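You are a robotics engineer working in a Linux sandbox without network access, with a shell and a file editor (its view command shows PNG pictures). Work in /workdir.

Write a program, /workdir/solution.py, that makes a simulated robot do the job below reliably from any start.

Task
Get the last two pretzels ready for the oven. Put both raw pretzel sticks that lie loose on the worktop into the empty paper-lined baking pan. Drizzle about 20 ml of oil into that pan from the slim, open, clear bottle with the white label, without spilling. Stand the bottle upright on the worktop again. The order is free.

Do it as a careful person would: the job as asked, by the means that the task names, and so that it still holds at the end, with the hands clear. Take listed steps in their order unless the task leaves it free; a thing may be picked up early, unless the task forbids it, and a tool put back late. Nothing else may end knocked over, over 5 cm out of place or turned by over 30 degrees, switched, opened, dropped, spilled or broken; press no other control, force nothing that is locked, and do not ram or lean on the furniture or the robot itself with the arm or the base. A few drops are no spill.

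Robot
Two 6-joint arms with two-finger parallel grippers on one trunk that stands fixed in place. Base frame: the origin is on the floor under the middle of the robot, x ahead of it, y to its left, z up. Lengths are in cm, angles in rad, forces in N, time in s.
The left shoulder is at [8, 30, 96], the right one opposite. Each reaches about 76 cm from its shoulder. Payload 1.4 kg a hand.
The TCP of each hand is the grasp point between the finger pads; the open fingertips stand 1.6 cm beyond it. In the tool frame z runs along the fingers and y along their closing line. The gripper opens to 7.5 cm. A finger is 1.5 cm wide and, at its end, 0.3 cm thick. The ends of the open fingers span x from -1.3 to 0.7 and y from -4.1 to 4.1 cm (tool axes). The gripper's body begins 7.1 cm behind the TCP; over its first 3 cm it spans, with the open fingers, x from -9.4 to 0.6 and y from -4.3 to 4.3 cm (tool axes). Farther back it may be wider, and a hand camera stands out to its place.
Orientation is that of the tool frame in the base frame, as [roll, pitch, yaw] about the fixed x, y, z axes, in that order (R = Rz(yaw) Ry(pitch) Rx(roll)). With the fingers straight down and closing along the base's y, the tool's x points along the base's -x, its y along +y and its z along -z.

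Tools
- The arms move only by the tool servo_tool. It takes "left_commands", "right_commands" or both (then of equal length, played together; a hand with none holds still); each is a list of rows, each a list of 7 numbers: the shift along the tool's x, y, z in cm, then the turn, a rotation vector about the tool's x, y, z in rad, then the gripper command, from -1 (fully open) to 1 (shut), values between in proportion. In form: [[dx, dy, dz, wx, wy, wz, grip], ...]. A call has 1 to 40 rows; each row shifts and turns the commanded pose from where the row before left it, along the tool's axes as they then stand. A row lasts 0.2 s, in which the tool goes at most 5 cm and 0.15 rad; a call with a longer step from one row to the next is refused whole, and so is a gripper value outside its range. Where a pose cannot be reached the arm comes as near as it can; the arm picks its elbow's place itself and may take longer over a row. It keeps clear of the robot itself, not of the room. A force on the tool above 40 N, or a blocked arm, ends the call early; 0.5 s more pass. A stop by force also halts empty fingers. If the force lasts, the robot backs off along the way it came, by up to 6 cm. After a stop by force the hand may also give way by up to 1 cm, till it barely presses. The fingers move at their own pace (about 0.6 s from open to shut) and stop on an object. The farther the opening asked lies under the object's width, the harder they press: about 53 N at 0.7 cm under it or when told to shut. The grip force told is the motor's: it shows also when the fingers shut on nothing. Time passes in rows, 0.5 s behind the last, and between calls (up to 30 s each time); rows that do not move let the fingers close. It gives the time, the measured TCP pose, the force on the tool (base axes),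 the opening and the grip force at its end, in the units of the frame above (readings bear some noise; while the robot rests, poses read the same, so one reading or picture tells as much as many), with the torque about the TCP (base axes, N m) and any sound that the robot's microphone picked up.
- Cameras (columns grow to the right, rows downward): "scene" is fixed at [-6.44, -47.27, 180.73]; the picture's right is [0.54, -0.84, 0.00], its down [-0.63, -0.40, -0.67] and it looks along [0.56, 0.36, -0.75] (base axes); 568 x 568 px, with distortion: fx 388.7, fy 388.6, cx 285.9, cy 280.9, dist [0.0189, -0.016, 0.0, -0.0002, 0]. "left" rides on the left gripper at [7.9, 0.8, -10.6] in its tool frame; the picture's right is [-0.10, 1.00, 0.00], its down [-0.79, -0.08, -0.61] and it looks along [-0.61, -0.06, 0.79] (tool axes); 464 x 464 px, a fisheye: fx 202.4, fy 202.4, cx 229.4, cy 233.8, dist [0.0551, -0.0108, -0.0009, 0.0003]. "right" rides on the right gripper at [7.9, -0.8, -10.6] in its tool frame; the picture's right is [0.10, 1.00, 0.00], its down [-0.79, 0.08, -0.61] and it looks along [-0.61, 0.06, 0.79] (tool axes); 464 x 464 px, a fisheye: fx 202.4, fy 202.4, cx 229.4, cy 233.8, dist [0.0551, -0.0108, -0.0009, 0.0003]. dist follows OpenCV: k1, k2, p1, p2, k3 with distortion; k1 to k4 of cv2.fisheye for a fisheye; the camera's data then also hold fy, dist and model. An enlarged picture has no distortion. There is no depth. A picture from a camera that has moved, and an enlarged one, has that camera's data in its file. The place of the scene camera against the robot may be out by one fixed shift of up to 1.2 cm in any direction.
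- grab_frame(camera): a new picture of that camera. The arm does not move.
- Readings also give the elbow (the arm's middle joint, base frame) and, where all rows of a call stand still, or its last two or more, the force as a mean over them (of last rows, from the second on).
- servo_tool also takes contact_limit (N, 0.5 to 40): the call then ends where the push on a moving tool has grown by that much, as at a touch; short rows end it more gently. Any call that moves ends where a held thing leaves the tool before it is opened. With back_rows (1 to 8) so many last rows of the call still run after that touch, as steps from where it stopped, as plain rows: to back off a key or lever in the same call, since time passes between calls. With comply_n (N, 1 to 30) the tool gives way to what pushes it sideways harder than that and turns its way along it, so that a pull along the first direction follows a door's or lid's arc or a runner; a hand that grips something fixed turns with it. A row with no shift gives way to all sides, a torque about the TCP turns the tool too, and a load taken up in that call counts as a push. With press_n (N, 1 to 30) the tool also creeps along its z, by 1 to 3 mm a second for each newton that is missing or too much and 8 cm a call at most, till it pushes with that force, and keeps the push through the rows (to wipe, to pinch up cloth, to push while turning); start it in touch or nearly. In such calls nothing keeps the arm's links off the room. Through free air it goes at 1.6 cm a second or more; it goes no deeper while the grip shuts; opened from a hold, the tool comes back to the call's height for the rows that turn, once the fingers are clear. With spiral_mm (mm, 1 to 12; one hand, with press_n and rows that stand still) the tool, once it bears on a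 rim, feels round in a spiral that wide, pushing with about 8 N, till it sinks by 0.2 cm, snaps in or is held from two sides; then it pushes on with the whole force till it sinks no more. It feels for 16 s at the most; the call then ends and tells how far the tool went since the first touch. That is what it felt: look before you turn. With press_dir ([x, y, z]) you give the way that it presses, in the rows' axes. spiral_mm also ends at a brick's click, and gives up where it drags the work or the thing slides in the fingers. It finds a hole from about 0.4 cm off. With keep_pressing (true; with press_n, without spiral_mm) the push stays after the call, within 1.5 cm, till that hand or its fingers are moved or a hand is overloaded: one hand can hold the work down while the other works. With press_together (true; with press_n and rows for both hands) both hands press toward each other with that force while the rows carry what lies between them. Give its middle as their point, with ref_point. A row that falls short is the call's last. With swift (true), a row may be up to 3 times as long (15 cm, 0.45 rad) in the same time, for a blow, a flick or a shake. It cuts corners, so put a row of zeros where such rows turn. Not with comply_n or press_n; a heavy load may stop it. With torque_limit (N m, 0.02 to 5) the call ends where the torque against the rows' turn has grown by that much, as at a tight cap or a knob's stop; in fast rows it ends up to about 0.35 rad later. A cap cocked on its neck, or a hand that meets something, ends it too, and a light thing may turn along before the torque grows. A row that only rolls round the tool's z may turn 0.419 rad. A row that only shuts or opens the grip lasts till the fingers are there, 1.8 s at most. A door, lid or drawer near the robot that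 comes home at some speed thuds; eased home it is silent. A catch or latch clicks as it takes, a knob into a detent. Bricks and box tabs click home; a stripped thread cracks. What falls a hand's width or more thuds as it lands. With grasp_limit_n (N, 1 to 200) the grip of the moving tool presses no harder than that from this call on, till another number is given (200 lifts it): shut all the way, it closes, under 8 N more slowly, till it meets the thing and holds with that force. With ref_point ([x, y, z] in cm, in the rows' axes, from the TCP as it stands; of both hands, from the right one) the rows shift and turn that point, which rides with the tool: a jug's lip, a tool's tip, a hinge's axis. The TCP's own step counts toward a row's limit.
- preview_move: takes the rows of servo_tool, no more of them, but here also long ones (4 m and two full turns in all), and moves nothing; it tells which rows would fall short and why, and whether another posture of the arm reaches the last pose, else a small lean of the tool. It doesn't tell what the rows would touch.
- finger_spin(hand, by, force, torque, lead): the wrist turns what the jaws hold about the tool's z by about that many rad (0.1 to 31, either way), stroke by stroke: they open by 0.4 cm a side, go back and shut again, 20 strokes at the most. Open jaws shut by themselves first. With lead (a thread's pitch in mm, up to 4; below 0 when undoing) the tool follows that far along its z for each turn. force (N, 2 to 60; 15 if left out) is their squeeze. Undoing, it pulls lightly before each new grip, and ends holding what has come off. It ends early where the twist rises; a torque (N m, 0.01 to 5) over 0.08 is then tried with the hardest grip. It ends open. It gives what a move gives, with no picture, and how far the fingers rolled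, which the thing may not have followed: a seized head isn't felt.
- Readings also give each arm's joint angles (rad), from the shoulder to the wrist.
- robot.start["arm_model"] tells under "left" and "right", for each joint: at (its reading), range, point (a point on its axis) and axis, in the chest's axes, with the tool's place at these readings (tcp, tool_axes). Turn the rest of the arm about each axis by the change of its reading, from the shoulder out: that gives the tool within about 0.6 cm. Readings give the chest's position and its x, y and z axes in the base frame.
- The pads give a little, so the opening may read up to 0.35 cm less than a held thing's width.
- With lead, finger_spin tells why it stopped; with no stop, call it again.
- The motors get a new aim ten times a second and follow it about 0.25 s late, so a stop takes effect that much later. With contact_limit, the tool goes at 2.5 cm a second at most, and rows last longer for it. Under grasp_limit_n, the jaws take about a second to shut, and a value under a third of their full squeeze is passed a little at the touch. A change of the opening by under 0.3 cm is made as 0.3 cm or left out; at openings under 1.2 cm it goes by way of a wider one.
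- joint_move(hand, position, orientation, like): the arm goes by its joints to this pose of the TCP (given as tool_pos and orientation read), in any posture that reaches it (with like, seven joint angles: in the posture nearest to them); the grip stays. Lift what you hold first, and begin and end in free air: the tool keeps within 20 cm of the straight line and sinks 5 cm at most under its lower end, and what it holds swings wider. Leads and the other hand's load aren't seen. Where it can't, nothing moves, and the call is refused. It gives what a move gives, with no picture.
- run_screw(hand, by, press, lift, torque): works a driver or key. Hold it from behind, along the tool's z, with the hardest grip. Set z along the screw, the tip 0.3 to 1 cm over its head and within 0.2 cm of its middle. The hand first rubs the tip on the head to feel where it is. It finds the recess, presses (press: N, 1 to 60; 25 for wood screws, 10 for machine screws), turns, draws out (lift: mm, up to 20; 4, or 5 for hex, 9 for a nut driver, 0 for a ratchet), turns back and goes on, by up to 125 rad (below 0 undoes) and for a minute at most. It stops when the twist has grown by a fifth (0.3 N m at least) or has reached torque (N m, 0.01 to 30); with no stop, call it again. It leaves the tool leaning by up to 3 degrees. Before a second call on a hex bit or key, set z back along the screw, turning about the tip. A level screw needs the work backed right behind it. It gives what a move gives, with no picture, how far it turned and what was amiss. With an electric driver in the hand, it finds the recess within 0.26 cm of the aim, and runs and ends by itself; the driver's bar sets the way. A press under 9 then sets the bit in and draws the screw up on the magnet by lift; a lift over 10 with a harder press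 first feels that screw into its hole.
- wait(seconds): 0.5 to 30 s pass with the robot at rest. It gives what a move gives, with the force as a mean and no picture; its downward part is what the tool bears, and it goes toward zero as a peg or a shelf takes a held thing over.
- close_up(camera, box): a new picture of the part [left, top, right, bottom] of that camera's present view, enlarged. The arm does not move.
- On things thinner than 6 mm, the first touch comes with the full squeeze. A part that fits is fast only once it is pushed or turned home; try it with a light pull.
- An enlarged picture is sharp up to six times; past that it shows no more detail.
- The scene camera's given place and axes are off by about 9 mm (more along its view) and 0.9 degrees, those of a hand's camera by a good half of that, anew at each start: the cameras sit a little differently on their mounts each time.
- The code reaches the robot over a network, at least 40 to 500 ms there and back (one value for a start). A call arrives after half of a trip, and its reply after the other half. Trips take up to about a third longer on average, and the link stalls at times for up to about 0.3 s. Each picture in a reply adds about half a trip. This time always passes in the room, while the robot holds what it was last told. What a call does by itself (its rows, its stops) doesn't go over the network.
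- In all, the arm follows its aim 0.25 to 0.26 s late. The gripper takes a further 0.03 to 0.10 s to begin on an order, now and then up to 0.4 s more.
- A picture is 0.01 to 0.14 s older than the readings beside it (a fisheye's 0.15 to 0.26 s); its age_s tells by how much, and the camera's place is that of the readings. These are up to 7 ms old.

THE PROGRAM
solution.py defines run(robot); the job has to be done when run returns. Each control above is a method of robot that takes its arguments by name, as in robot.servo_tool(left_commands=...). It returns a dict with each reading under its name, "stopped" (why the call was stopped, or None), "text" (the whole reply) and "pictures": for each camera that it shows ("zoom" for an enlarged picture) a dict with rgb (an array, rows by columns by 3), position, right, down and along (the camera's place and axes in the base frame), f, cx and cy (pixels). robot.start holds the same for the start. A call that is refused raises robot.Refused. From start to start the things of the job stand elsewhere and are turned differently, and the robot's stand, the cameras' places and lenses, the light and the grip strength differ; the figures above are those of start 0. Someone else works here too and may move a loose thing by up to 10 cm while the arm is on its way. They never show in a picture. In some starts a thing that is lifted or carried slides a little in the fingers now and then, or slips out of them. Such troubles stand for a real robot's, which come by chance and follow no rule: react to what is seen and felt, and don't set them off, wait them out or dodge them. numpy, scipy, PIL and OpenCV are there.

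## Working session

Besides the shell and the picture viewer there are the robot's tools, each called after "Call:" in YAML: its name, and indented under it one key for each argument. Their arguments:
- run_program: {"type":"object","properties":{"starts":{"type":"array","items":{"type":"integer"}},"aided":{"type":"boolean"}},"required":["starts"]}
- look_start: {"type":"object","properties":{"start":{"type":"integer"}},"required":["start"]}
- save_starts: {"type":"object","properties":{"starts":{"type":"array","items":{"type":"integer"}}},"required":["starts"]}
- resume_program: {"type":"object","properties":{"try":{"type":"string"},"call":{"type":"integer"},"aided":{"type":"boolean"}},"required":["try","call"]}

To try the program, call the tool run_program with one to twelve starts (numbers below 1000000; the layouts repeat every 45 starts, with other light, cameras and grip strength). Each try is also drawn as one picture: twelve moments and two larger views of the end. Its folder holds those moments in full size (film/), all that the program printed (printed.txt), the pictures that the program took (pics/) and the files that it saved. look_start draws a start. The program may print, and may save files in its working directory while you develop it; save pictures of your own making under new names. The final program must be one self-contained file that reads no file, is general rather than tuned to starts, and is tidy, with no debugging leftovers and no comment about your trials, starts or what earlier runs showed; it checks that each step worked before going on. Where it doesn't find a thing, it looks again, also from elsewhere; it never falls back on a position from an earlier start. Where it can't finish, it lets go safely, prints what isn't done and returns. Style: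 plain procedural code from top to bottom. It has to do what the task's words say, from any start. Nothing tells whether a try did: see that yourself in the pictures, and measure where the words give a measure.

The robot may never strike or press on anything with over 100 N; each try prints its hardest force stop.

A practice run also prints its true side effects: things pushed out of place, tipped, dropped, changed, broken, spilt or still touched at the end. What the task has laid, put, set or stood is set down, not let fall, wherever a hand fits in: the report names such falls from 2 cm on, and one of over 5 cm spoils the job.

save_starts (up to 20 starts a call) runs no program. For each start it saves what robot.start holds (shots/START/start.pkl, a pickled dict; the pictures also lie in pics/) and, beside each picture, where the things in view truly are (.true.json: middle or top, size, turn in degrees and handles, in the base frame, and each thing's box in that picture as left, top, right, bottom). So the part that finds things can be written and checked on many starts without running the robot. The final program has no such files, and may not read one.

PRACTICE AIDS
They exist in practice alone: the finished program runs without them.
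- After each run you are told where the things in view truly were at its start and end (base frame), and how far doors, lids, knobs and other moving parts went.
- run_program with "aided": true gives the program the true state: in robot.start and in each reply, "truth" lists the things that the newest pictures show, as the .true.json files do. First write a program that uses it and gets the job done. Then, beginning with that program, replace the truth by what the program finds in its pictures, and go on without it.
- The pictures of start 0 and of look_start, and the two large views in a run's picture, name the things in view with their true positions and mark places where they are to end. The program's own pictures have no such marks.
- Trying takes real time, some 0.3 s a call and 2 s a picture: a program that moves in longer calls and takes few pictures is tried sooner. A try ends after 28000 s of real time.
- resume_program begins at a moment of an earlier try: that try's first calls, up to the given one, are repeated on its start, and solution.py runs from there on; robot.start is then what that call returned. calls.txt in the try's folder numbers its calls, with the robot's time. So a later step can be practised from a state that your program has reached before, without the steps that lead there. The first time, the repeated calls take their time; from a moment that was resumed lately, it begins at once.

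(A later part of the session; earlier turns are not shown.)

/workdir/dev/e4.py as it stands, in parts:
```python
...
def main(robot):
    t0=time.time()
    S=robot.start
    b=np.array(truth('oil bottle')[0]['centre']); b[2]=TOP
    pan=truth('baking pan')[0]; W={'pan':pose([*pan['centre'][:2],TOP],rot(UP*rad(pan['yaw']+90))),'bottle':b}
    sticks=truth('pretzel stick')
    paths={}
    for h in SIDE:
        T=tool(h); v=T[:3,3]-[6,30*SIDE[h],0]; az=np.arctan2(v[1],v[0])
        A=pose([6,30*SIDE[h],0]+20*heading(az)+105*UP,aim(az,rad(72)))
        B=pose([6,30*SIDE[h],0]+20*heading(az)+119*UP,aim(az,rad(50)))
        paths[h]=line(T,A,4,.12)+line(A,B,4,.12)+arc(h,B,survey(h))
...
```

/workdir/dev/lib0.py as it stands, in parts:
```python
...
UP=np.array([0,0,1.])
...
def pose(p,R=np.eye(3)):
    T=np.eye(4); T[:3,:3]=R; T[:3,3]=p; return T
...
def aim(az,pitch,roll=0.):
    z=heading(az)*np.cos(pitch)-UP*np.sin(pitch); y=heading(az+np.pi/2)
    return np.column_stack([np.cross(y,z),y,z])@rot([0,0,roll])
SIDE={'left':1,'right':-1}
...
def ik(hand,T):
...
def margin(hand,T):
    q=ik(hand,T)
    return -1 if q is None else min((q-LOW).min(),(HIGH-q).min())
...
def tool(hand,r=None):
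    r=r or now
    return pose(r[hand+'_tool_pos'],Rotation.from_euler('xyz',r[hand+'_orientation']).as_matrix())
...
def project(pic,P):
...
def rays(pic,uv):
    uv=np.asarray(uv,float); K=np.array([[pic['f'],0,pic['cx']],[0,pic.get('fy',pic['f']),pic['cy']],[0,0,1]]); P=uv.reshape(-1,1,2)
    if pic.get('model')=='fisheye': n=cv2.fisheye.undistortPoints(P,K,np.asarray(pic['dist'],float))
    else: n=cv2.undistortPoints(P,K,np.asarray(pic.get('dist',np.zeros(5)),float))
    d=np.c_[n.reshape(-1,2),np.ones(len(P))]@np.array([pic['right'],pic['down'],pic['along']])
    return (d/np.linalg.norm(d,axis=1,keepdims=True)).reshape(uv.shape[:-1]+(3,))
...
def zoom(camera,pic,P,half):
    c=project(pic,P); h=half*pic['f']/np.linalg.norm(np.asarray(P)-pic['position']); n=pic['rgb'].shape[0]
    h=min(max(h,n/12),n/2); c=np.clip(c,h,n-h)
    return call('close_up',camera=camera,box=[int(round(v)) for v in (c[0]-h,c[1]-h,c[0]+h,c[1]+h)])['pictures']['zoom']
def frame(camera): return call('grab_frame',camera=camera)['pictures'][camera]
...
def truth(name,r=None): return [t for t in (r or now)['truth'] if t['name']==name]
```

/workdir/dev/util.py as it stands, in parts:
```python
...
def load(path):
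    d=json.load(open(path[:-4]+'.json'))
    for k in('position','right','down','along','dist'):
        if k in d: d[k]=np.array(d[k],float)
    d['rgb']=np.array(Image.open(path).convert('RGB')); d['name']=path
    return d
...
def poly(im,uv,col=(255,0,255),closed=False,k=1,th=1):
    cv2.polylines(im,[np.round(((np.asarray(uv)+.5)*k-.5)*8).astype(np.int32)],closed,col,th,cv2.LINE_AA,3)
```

View /tmp/m.png

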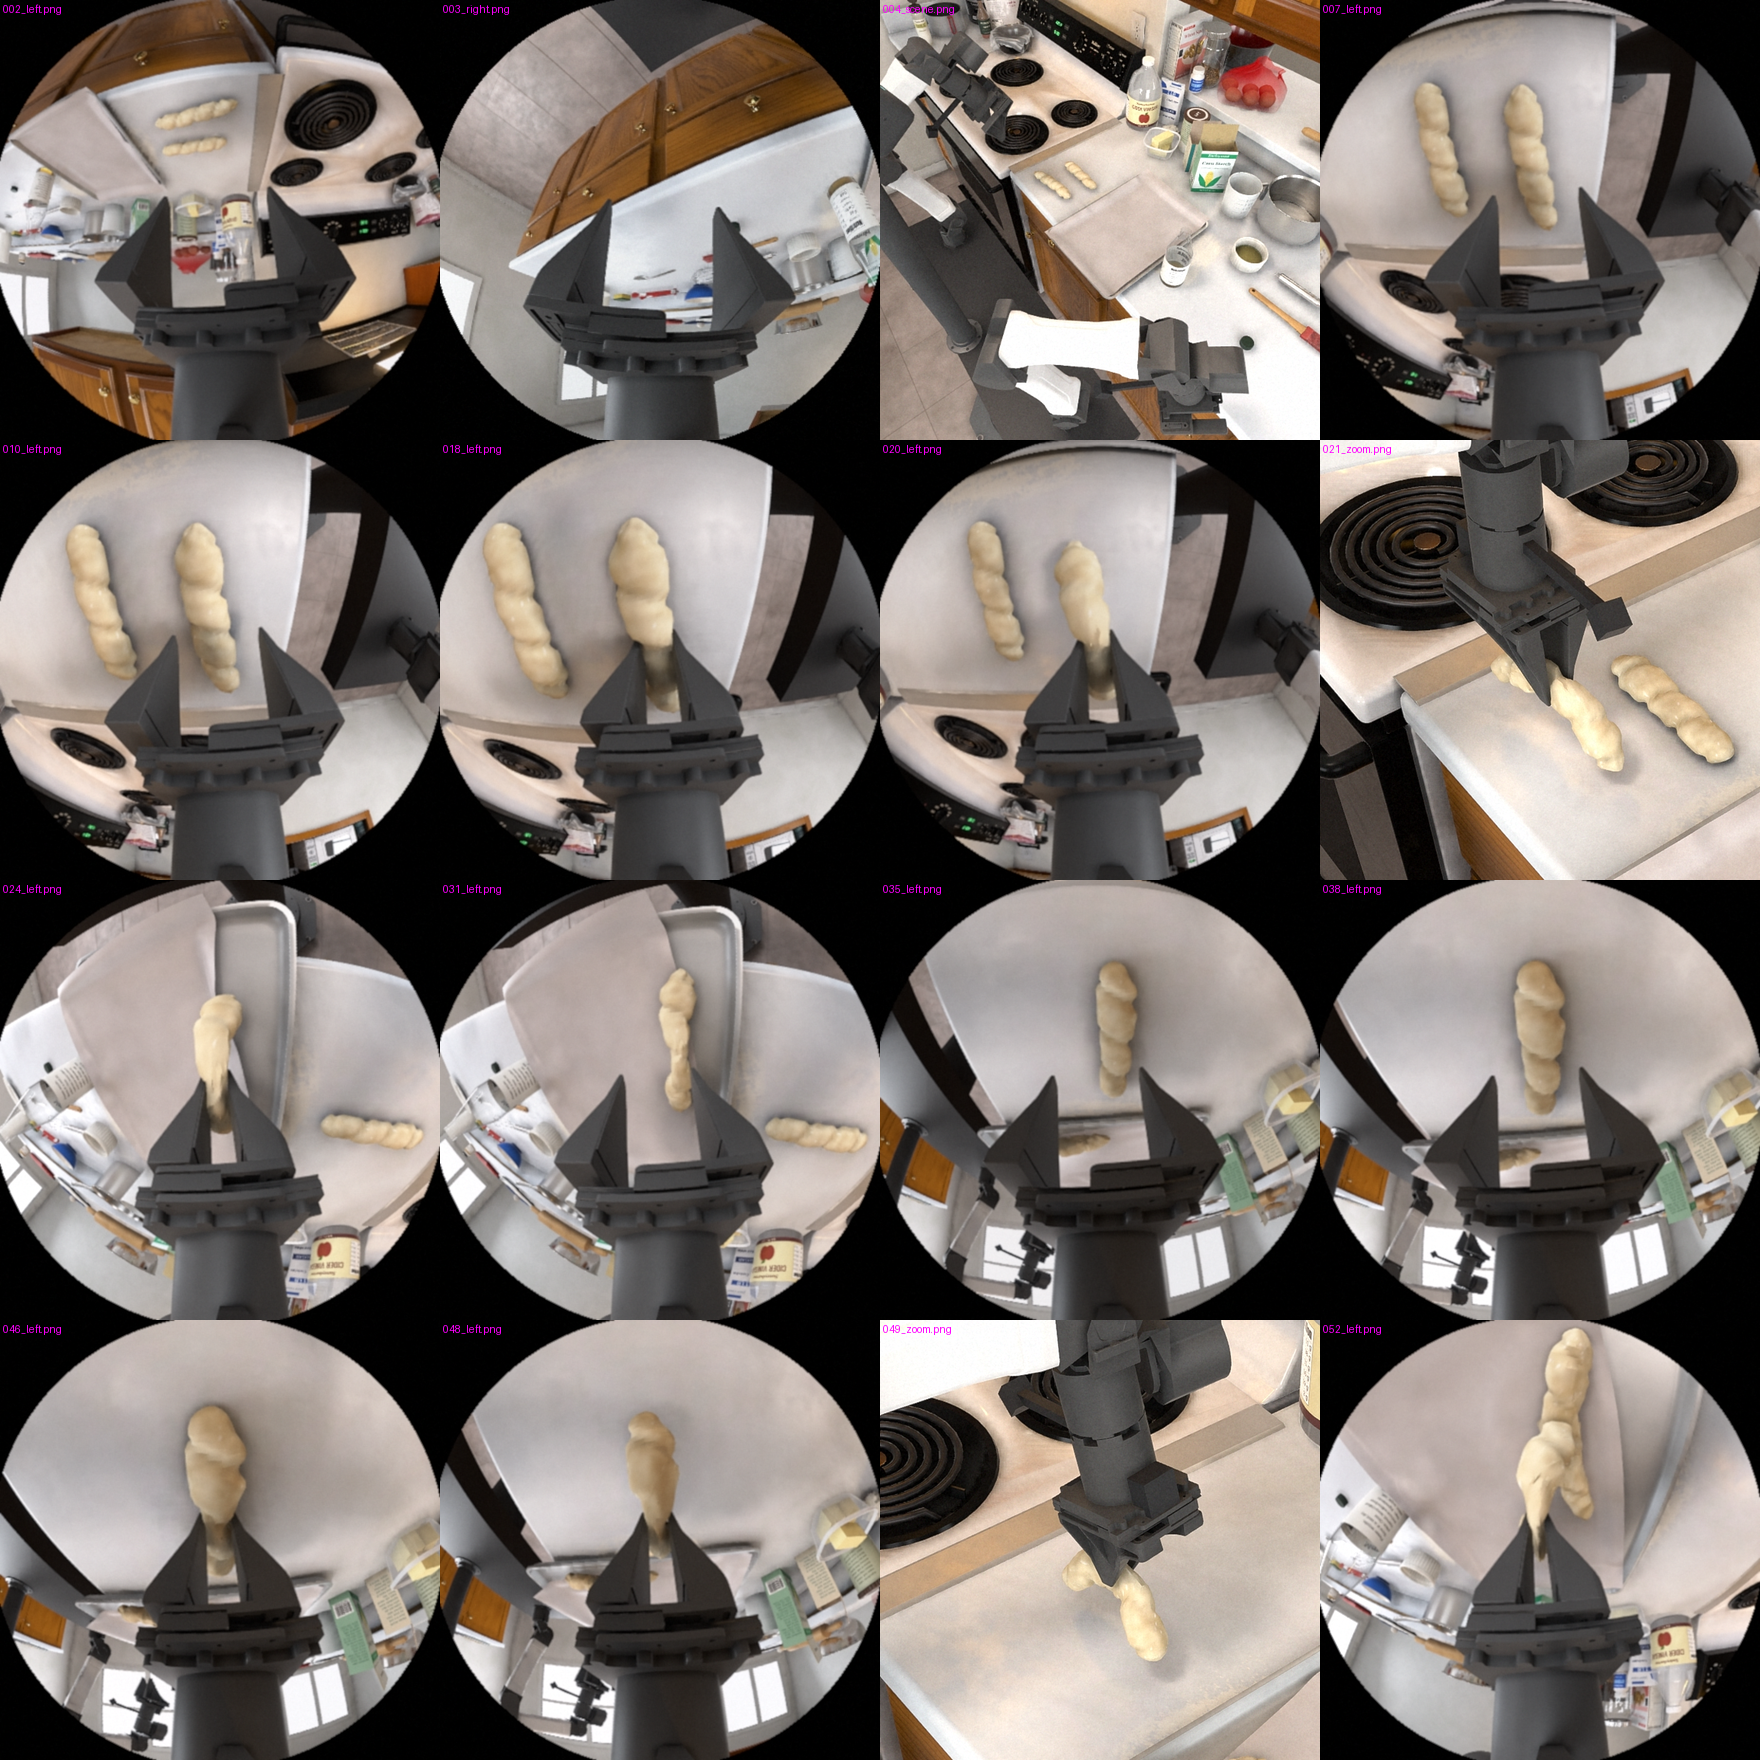

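```bash
cd /workdir; cat > dev/t5.py <<'E'
import sys; sys.path.insert(0,'dev')
from lib0 import *; from util import *
np.set_printoptions(precision=2,suppress=True,linewidth=200)
L=pickle.load(open('runs/008_start1/log.pkl','rb'))
n,kw,r=L[0]; print(len(kw['right_commands']),r['text'][:1500])
n,kw,r=L[1]; print(n,len(kw.get('right_commands',[])),r['text'][:100])
for pitch in (40,45,50,55):
    best=[]
    for r in range(16,34,2):
        for z in range(108,130):
            T=pose([6+r,-30,z],aim(0,np.radians(pitch)))
            if margin('right',T)>0.15: c=T[:3,3]+T[:3,:3]@[7.9,0,-10.6]; best.append((r,z,c.round(1)))
    print(pitch,[max([b for b in best if b[0]==r],key=lambda b:b[1]) for r in (18,22,26,30) if any(b[0]==r for b in best)])
# wrist offset fit from readings
import itertools
A=[];B=[]
for f in glob.glob('runs/008*/log.pkl')+['runs/005_start0/log.pkl']:
    for n,kw,r in pickle.load(open(f,'rb')):
        if 'time_s' in r:
            for h in SIDE:
                q=ik(h,tool(h,r)); j=np.array(r[h+'_joint angles'])
                if q is None: continue
                s=SIDE[h]
                A.append([q[0]+s*j[0],q[1]-j[1],q[2]-j[3],q[3]-j[4],q[4]-s*(j[5]-np.pi/2),q[5]+s*j[6]])
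A=np.array(A); print(np.median(A,0)*57.3,A.std(0)*57.3)
E
python3 dev/t5.py
```

```text
29 time_s: 2.9
left_tool_pos: [26.17, 29.81, 119.09]
left_orientation: [3.14, 0.7, 3.129]
left_wrist_force: [-1.3, 1.5, -4.4]
left_moment: [0.01, -0.06, -0.01]
left_opening: 7.5
left_gripper_force: 0.1
left_joint angles: [0.012, -0.375, 0.0, 1.288, 1.529, 1.573, 0.0]
left_elbow: [-1.72, 30.09, 120.61]
left hand out of reach, approached as far as the arm can: row 11 (row 11: joint 4 at its end (1 is at the shoulder); short by 1.1 cm and 0.017 rad)
right_tool_pos: [20.97, -43.29, 104.99]
right_orientation: [3.14, 0.312, 2.417]
right_wrist_force: [1.5, -1.2, 2.4]
right_moment: [0.08, 0.04, 0.04]
right_opening: 7.5
right_gripper_force: 0.1
right_joint angles: [-0.726, -0.346, 0.0, 1.819, 1.358, 1.569, -0.002]
right_elbow: [0.79, -25.42, 120.8]
left joints allow a turn about the tool's z of: [2.269, -2.269]
right joints allow a turn about the tool's z of: [2.269, -2.269]
chest position: [0.0, -0.0, 96.0]
chest axes: [[1.0, 0.0, 0.0], [0.0, 1.0, 0.0], [0.0, 0.0, 1.0]]
grab_frame 0 taken
40 [(18, 119, array([ 10.8, -30. , 119.8])), (22, 121, array([ 14.8, -30. , 121.8])), (26, 122, array([ 18.8, -30. , 122.8])), (30, 123, array([ 22.8, -30. , 123.8]))]
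45 [(18, 116, array([ 10.9, -30. , 117.9])), (22, 118, array([ 14.9, -30. , 119.9])), (26, 120, array([ 18.9, -30. , 121.9])), (30, 120, array([ 22.9, -30. , 121.9]))]
50 [(18, 113, array([ 11.1, -30. , 116. ])), (22, 116, array([ 15.1, -30. , 119. ])), (26, 117, array([ 19.1, -30. , 120. ])), (30, 118, array([ 23.1, -30. , 121. ]))]
55 [(18, 111, array([ 11.4, -30. , 115.2])), (22, 113, array([ 15.4, -30. , 117.2])), (26, 114, array([ 19.4, -30. , 118.2])), (30, 115, array([ 23.4, -30. , 119.2]))]
[ 0.    0.01 -0.23  0.24 -0.01 -0.  ] [0.08 0.13 0.21 0.11 0.08 0.11]
```

```bash
cd /workdir; cat > dev/vis0.py <<'E'
RADIUS,LABEL_LOW,LABEL_HIGH,HEIGHT=3.12,1.75,10.4,20.7
def norm(v): return v/np.linalg.norm(v,axis=-1,keepdims=True)
def logs(pic,blur):
    return cv2.GaussianBlur(np.log(pic['rgb'].astype(np.float32)+12),(0,0),blur)
def yellow(c): return (c[...,0]+c[...,1])/2-c[...,2]
def sample(pic,image,P):
    """image values at world points, and whether they are in free view"""
    uv=project(pic,P).astype(np.float32); n=image.shape[0]
    d=(P-pic['position'])@np.column_stack([pic['down'],pic['along']])
    seen=(uv>1).all(-1)&(uv<n-2).all(-1)&(d[...,1]>0)
    if n==464 or pic.get('hand'):
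        seen&=(d[...,0]<-0.10*d[...,1])&(d[...,1]>0.45*np.linalg.norm(P-pic['position'],axis=-1))
    return cv2.remap(image,uv[...,0],uv[...,1],cv2.INTER_LINEAR),seen
def search(score,mean,spread,rounds=8,n=300,seed=0):
    rng=np.random.default_rng(seed); mean=np.array(mean,float); C=np.diag(np.square(spread))
    for _ in range(rounds):
        X=rng.multivariate_normal(mean,C,n); X[0]=mean; s=score(X)
        E=X[np.argsort(-s)[:n//10]]; D=E-mean; mean=E.mean(0); C=0.25*C+0.75*(0.5*D.T@D/len(D)+0.5*np.cov(E.T))
    return mean,float(score(mean[None])[0])
def frames(pic,base,axis):
    v=pic['position']-base; v=v-axis*(v*axis).sum(-1,keepdims=True); D=np.linalg.norm(v,axis=-1,keepdims=True)
    near=v/D; return near,np.cross(axis,near),D
def bottle_terms(pic,c,base,axis,gap):
    near,side,D=frames(pic,base,axis); wide=1/np.sqrt(1-np.minimum(RADIUS/D,.7)**2)
    def at(n,s,z,k=1.):
        n,s,z=[np.asarray(a,float)[None,:,None] for a in np.broadcast_arrays(n,s,z)]
        return sample(pic,c,base[:,None]+near[:,None]*n+(side*k)[:,None]*s+axis[:,None]*z)
    def step(a,b,f,full):
        ok=a[1]&b[1]; v=np.clip(f(a[0]-b[0])/full,-1,1)
        return (v*ok).sum(1)/np.maximum(ok.sum(1),ok.shape[1]/2)
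    ph=np.linspace(-1.15,1.15,15); n,s=np.cos(ph),np.sin(ph); R=RADIUS
    z=np.tile(np.linspace(2,10.1,14),2); pm=np.repeat([-1,1],14)
    bright=lambda d:d.mean(-1); differ=lambda d:np.abs(d).max(-1); white=lambda d:d[...,2]
    return dict(
      low=step(at(R*n,R*s,LABEL_LOW+gap),at(R*n,R*s,LABEL_LOW-gap),white,0.35),
      high=step(at(R*n,R*s,LABEL_HIGH-gap),at(R*n,R*s,LABEL_HIGH+gap),bright,0.15),
      sides=step(at(0,pm*(R-gap),z,wide),at(0,pm*(R+gap),z,wide),differ,0.2),
      foot=step(at(2.6*n,2.6*s,0.15+gap),at(2.6*n,2.6*s,0.15-gap),yellow,0.3))
def fit_bottle(pic,base,axis,spread,lean,weights=dict(low=1,high=.5,sides=1.5,foot=.5),gaps=(0.4,0.15,0.06)):
    near,side,_=frames(pic,base,axis); v=norm(base-pic['position']); B=np.array([v,side,np.cross(v,side)])
    px=pic['f']/np.linalg.norm(base-pic['position'])
    def placed(X):
        a=norm(axis+X[:,3:4]*near+X[:,4:5]*side); return base+X[:,:3]@B+3*(axis-a),a
    x=np.zeros(5); sp=np.array([spread,spread,spread,lean,lean])
    for gap in gaps:
        gap=max(gap,1.0/px); c=logs(pic,max(0.6,0.5*gap*px))
        def score(X):
            t=bottle_terms(pic,c,*placed(X),gap)
            return sum(w*t[k] for k,w in weights.items())/sum(weights.values())-0.004*((X[:,3:]/lean)**2).sum(1)
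        x,s=search(score,x,sp); sp=np.array([2*gap,gap/2,gap/2,.04,.02])
    b,a=placed(x[None]); return b[0],a[0],s
def draw_bottle(pic,base,axis,im=None,k=1):
    im=pic['rgb'].copy() if im is None else im; near,side,D=frames(pic,base,axis); w=1/np.sqrt(1-(RADIUS/D)**2)
    ph=np.linspace(-1.4,1.4,30)[:,None]
    for z,r in((LABEL_LOW,RADIUS),(LABEL_HIGH,RADIUS),(0.15,2.6)): poly(im,project(pic,base+z*axis+r*(near*np.cos(ph)+side*np.sin(ph))),k=k)
    zz=np.linspace(0.6,20.7,40)[:,None]; rr=np.interp(zz,[0,13,18.8,21],[RADIUS,RADIUS,1.17,1.17])
    for sg in(-1,1): poly(im,project(pic,base+zz*axis+sg*rr*w*side),(0,255,0),k=k)
    return im
INNER=([0.15,0.7,12.9,18.8,20.7],[2.4,2.87,2.87,0.95,0.95])
def held_volume(tilt,level):
    z=np.linspace(INNER[0][0],HEIGHT,300); r=np.interp(z,*INNER)
    s=np.clip((level-z*np.cos(tilt))/(r*np.sin(tilt)),-1,1)
    return float(np.trapezoid(r*r*(np.arccos(-s)+s*np.sqrt(1-s*s)),z))
def oil_rays(pic,base,axis):
    v,u=np.mgrid[0:464:2,0:464:2]; uv=np.c_[u.ravel(),v.ravel()].astype(float); d=rays(pic,uv); o=pic['position']-base
    dz,oz=d@axis,o@axis; dr,orr=d-dz[:,None]*axis,o-oz*axis
    a,b=(dr*dr).sum(1),dr@orr
    def cut(r):
        q=b*b-a*(orr@orr-r*r); w=np.sqrt(np.maximum(q,0)); return q>0,(-b-w)/a,(-b+w)/a
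    _,t,_=cut(RADIUS); hit=cut(2.6)[0]; _,t0,t1=cut(INNER[1][1])
    keep=hit&(oz+t*dz<LABEL_LOW-0.12)&(oz+t0*dz>0.7)
    t1=np.minimum(t1,np.where(dz<0,(INNER[0][0]-oz)/np.minimum(dz,-1e-6),99))
    y=yellow(logs(pic,1.0)); y=y[v.ravel(),u.ravel()]
    return uv[keep],o+t0[keep,None]*d[keep],o+t1[keep,None]*d[keep],y[keep]
def oil_level(R,up,cut=0.3):
    uv,A,B,y=R; m=np.minimum(A@up,B@up); i=np.argsort(m); s=np.cumsum(np.clip((y[i]-cut)/0.15,-1,1)); k=s.argmax()
    return m[i][k],(s[k]-s[-1]/2)*2/len(s)
E
cat > dev/t6.py <<'E'
import sys; sys.path.insert(0,'dev')
from lib0 import *; from util import *
exec(open('dev/vis0.py').read())
L=pickle.load(open('runs/007_start0/log.pkl','rb'))
Ts=[];
for n,kw,r in L:
    if 'time_s' in r: T=tool('right',r)
    if n=='close_up': Ts.append((T,truth('oil bottle',r)[0]['tilt']))
fs=sorted(glob.glob('runs/007_start0/pics/*zoom.png')); ims=[]
R0=Ts[0][0]; ax=R0[:3,:3].T@UP; bs=-8*ax
for f,(T,tt) in zip(fs,Ts):
    p=load(f); t0=time.time()
    b,a,s=fit_bottle(p,T[:3,3]+T[:3,:3]@bs,T[:3,:3]@ax,0.8,0.05,dict(low=1,sides=1.5))
    R=oil_rays(p,b,a); lev,q=oil_level(R,UP); tilt=np.arccos(a[2])
    print(f[-12:],tt,(T[:3,:3].T@(b-T[:3,3])).round(2),(T[:3,:3].T@a).round(3),'%.2f'%s,'tilt %.1f level %.2f q %.2f V %.1f'%(np.degrees(tilt),lev,q,held_volume(tilt,lev)),'%.1fs'%(time.time()-t0))
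    im=draw_bottle(p,b,a); m=np.minimum(R[1]@UP,R[2]@UP); e=R[0][np.abs(m-lev)<0.02].astype(int); im[e[:,1],e[:,0]]=(255,0,0); ims.append(im)
put(ims[3:],4)
E
python3 dev/t6.py
```

```text
035_zoom.png 1 [6.2  0.22 2.47] [-0.934  0.015 -0.358] 0.93 tilt 1.9 level 1.07 q 0.72 V 21.6 0.3s
037_zoom.png 14 [6.25 0.26 2.54] [-0.938  0.014 -0.347] 0.91 tilt 15.2 level 1.79 q 0.71 V 41.8 0.3s
040_zoom.png 30 [6.24 0.25 2.51] [-0.934  0.013 -0.356] 0.92 tilt 30.3 level 0.81 q 0.67 V 21.1 0.3s
042_zoom.png 30 [6.26 0.24 2.49] [-0.937  0.015 -0.35 ] 0.92 tilt 30.6 level 0.80 q 0.67 V 20.8 0.3s
044_zoom.png 45 [6.15 0.32 2.62] [-0.925  0.01  -0.379] 0.83 tilt 44.8 level 0.85 q 0.72 V 31.0 0.3s
047_zoom.png 60 [6.13 0.06 3.61] [-0.947  0.019 -0.321] 0.76 tilt 61.2 level 0.79 q 0.87 V 50.2 0.3s
049_zoom.png 60 [ 6.02 -0.01  3.66] [-0.931  0.045 -0.362] 0.76 tilt 61.7 level 0.81 q 0.90 V 52.0 0.3s
051_zoom.png 70 [6.18 0.28 2.61] [-0.928  0.014 -0.373] 0.78 tilt 70.5 level 0.26 q 0.84 V 51.7 0.3s
054_zoom.png 80 [5.95 0.03 3.74] [-0.926  0.036 -0.376] 0.77 tilt 81.4 level -0.93 q 0.91 V 38.4 0.3s
056_zoom.png 86 [ 5.87 -0.04  4.42] [-0.936  0.039 -0.351] 0.75 tilt 87.7 level -1.77 q 0.91 V 30.5 0.4s
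```

View /tmp/m.png

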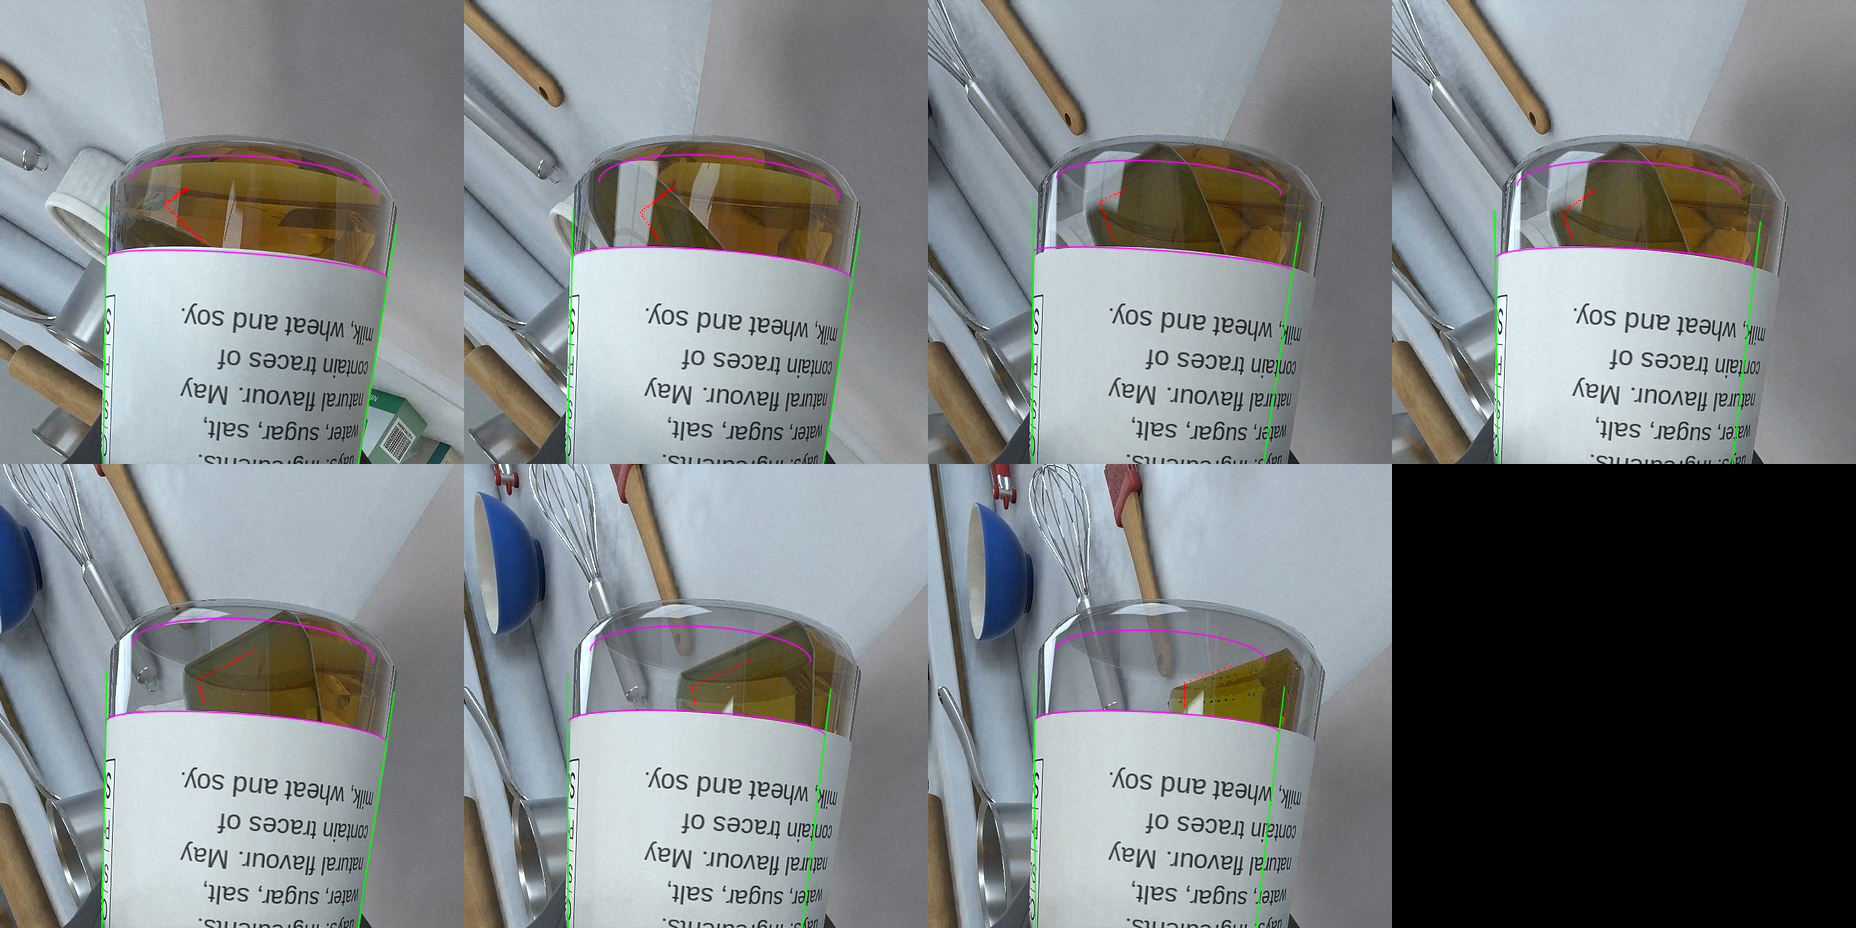

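```bash
cd /workdir; ls; ls dev runs; cat dev/lib0.py
```

```text
dev
pics
runs
shots
show.py
solution.py
start0
dev:
e1.py
e2.py
e3.py
e4.py
lib0.py
mont.py
t1.py
t2.py
t3.py
t4.py
t5.py
t6.py
util.py
vis0.py

runs:
004_start0
005_start0
006_start0
007_start0
008_start0
008_start1
008_start8
008_start9
import numpy as np, cv2, pickle, time
from scipy.spatial.transform import Rotation
UP=np.array([0,0,1.])
def rot(v): return cv2.Rodrigues(np.asarray(v,float))[0]
def rotvec(R): return Rotation.from_matrix(R).as_rotvec()
def unit(v): return np.asarray(v,float)/np.linalg.norm(v)
def pose(p,R=np.eye(3)):
    T=np.eye(4); T[:3,:3]=R; T[:3,3]=p; return T
def heading(a): return np.array([np.cos(a),np.sin(a),0.])
def aim(az,pitch,roll=0.):
    z=heading(az)*np.cos(pitch)-UP*np.sin(pitch); y=heading(az+np.pi/2)
    return np.column_stack([np.cross(y,z),y,z])@rot([0,0,roll])
SIDE={'left':1,'right':-1}
UPPER,FORE,LINK=26.4,25.23,7.35
WRIST=np.array([4.43,0,16.78])
BEND=0.240
LOW=np.array([-2.5,-1.536,0.30,-1.536,-1.536,-2.06]); HIGH=np.array([2.5,2.06,3.054,1.536,1.536,2.06])
def ik(hand,T):
    R=T[:3,:3]; W=T[:3,3]-R@WRIST-[6,30*SIDE[hand],96]
    az=np.arctan2(W[1],W[0]); e=heading(az); n=heading(az+np.pi/2); z=R[:,2]
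    psi=np.arcsin(np.clip(z@n,-1,1)); phi=np.arctan2(z@e,z[2])%(2*np.pi)
    r=np.hypot(W[0],W[1])-2-LINK*np.sin(phi); h=W[2]-LINK*np.cos(phi)
    c=(r*r+h*h-UPPER**2-FORE**2)/(2*UPPER*FORE)
    if abs(c)>=1: return None
    b=np.arccos(c); q2=np.arctan2(r,h)-np.arctan2(FORE*np.sin(b),UPPER+FORE*np.cos(b)); q3=b+BEND
    x0=e*np.cos(phi)-UP*np.sin(phi)
    roll=np.arctan2(np.cross(x0,R[:,0])@z,x0@R[:,0])
    return np.array([az,q2,q3,phi-q2-q3,psi,roll])
def fk(hand,q,links=False):
    az,q2,q3,q4,psi,roll=q
    e=heading(az); n=heading(az+np.pi/2); d=lambda a:e*np.sin(a)+UP*np.cos(a)
    S=np.array([6,30*SIDE[hand],96])+2*e; E=S+UPPER*d(q2); J=E+FORE*d(q2+q3-BEND); phi=q2+q3+q4; W=J+LINK*d(phi)
    z=d(phi)*np.cos(psi)+n*np.sin(psi); x=d(phi+np.pi/2)
    R=np.column_stack([x,np.cross(z,x),z])@rot([0,0,roll])
    if links: return S,E,J,W
    return pose(W+R@WRIST,R)
def margin(hand,T):
    q=ik(hand,T)
    return -1 if q is None else min((q-LOW).min(),(HIGH-q).min())
now={}; grip={'left':-1,'right':-1}; RB=[None]; LOG=[]
def call(name,**kw):
    r=getattr(RB[0],name)(**kw)
    if 'time_s' in r: now.clear(); now.update(r)
    LOG.append((name,kw,{k:(v if k!='pictures' else {c:{a:b for a,b in p.items() if a!='rgb'} for c,p in v.items()}) for k,v in r.items()}))
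    if r.get('stopped'): print('STOPPED',r['stopped'])
    for k in r:
        if 'reach' in k or 'sound' in k or 'hear' in k: print('  NOTE',k,r[k])
    return r
def tool(hand,r=None):
    r=r or now
    return pose(r[hand+'_tool_pos'],Rotation.from_euler('xyz',r[hand+'_orientation']).as_matrix())
def ease(n): return (1-np.cos(np.pi*np.arange(1,n+1)/n))/2
def line(A,B,step=3.,turn=0.09,least=1):
    w=rotvec(A[:3,:3].T@B[:3,:3]); d=B[:3,3]-A[:3,3]
    n=max(least,int(np.ceil(1.6*max(np.linalg.norm(d)/step,np.linalg.norm(w)/turn))))
    return [pose(A[:3,3]+d*s,A[:3,:3]@rot(w*s)) for s in ease(n)]
def arc(hand,A,B,step=4.,turn=0.12):
    qa,qb=ik(hand,A),ik(hand,B)
    P=[fk(hand,qa+(qb-qa)*s) for s in np.linspace(0,1,21)]
    m=max(max(np.linalg.norm(b[:3,3]-a[:3,3])/step,np.linalg.norm(rotvec(a[:3,:3].T@b[:3,:3]))/turn) for a,b in zip(P,P[1:]))*20
    return [fk(hand,qa+(qb-qa)*s) for s in ease(max(1,int(np.ceil(1.6*m))))]
def rows_of(hand,path):
    rows=[];A=tool(hand)
    for B in path:
        D=np.linalg.inv(A)@B; rows.append([float(v) for v in (*D[:3,3],*rotvec(D[:3,:3]),grip[hand])]); A=B
    return rows
def follow(paths,**kw):
    rows={h:rows_of(h,p) for h,p in paths.items()}
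    n=max(len(r) for r in rows.values())
    for h in rows: rows[h]+=[[0,0,0,0,0,0,grip[h]]]*(n-len(rows[h]))
    for i in range(0,n,40):
        r=call('servo_tool',**{h+'_commands':v[i:i+40] for h,v in rows.items()},**kw)
        if r['stopped']: break
    return r
def go(hand,T,settle=1,step=3.,turn=0.09,**kw):
    r=follow({hand:line(tool(hand),T,step,turn)},**kw)
    for _ in range(settle):
        if r['stopped']: break
        r=follow({hand:line(tool(hand),T)},**kw)
    return r
def err(hand,T):
    A=tool(hand); return np.round(A[:3,3]-T[:3,3],2),np.round(np.degrees(rotvec(A[:3,:3]@T[:3,:3].T)),2)
def cam_pose(pic): return pose(pic['position'],np.column_stack([pic['right'],pic['down'],pic['along']]))
def project(pic,P):
    P=np.asarray(P,float); C=(P-pic['position'])@np.column_stack([pic['right'],pic['down'],pic['along']])
    k=pic.get('dist'); 
    if pic.get('model')=='fisheye':
        r=np.hypot(C[...,0],C[...,1])+1e-9; t=np.arctan2(r,C[...,2]); t2=t*t
        s=t*(1+t2*(k[0]+t2*(k[1]+t2*(k[2]+t2*k[3]))))/r; x,y=C[...,0]*s,C[...,1]*s
    else:
        zc=np.maximum(C[...,2],1e-3); x,y=C[...,0]/zc,C[...,1]/zc
        if k is not None:
            r2=np.minimum(x*x+y*y,2.); s=1+r2*(k[0]+r2*(k[1]+r2*k[4]))
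            x,y=x*s+2*k[2]*x*y+k[3]*(r2+2*x*x),y*s+k[2]*(r2+2*y*y)+2*k[3]*x*y
    return np.stack([pic['f']*x+pic['cx'],pic.get('fy',pic['f'])*y+pic['cy']],-1)
def rays(pic,uv):
    uv=np.asarray(uv,float); K=np.array([[pic['f'],0,pic['cx']],[0,pic.get('fy',pic['f']),pic['cy']],[0,0,1]]); P=uv.reshape(-1,1,2)
    if pic.get('model')=='fisheye': n=cv2.fisheye.undistortPoints(P,K,np.asarray(pic['dist'],float))
    else: n=cv2.undistortPoints(P,K,np.asarray(pic.get('dist',np.zeros(5)),float))
    d=np.c_[n.reshape(-1,2),np.ones(len(P))]@np.array([pic['right'],pic['down'],pic['along']])
    return (d/np.linalg.norm(d,axis=1,keepdims=True)).reshape(uv.shape[:-1]+(3,))
def on_plane(pic,uv,z):
    d=rays(pic,uv); return pic['position']+d*((z-pic['position'][2])/d[...,2])[...,None]
def zoom(camera,pic,P,half):
    c=project(pic,P); h=half*pic['f']/np.linalg.norm(np.asarray(P)-pic['position']); n=pic['rgb'].shape[0]
    h=min(max(h,n/12),n/2); c=np.clip(c,h,n-h)
    return call('close_up',camera=camera,box=[int(round(v)) for v in (c[0]-h,c[1]-h,c[0]+h,c[1]+h)])['pictures']['zoom']
def frame(camera): return call('grab_frame',camera=camera)['pictures'][camera]
def begin(robot):
    RB[0]=robot; now.update(robot.start)
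def save(): pickle.dump(LOG,open('log.pkl','wb'))
def truth(name,r=None): return [t for t in (r or now)['truth'] if t['name']==name]
```

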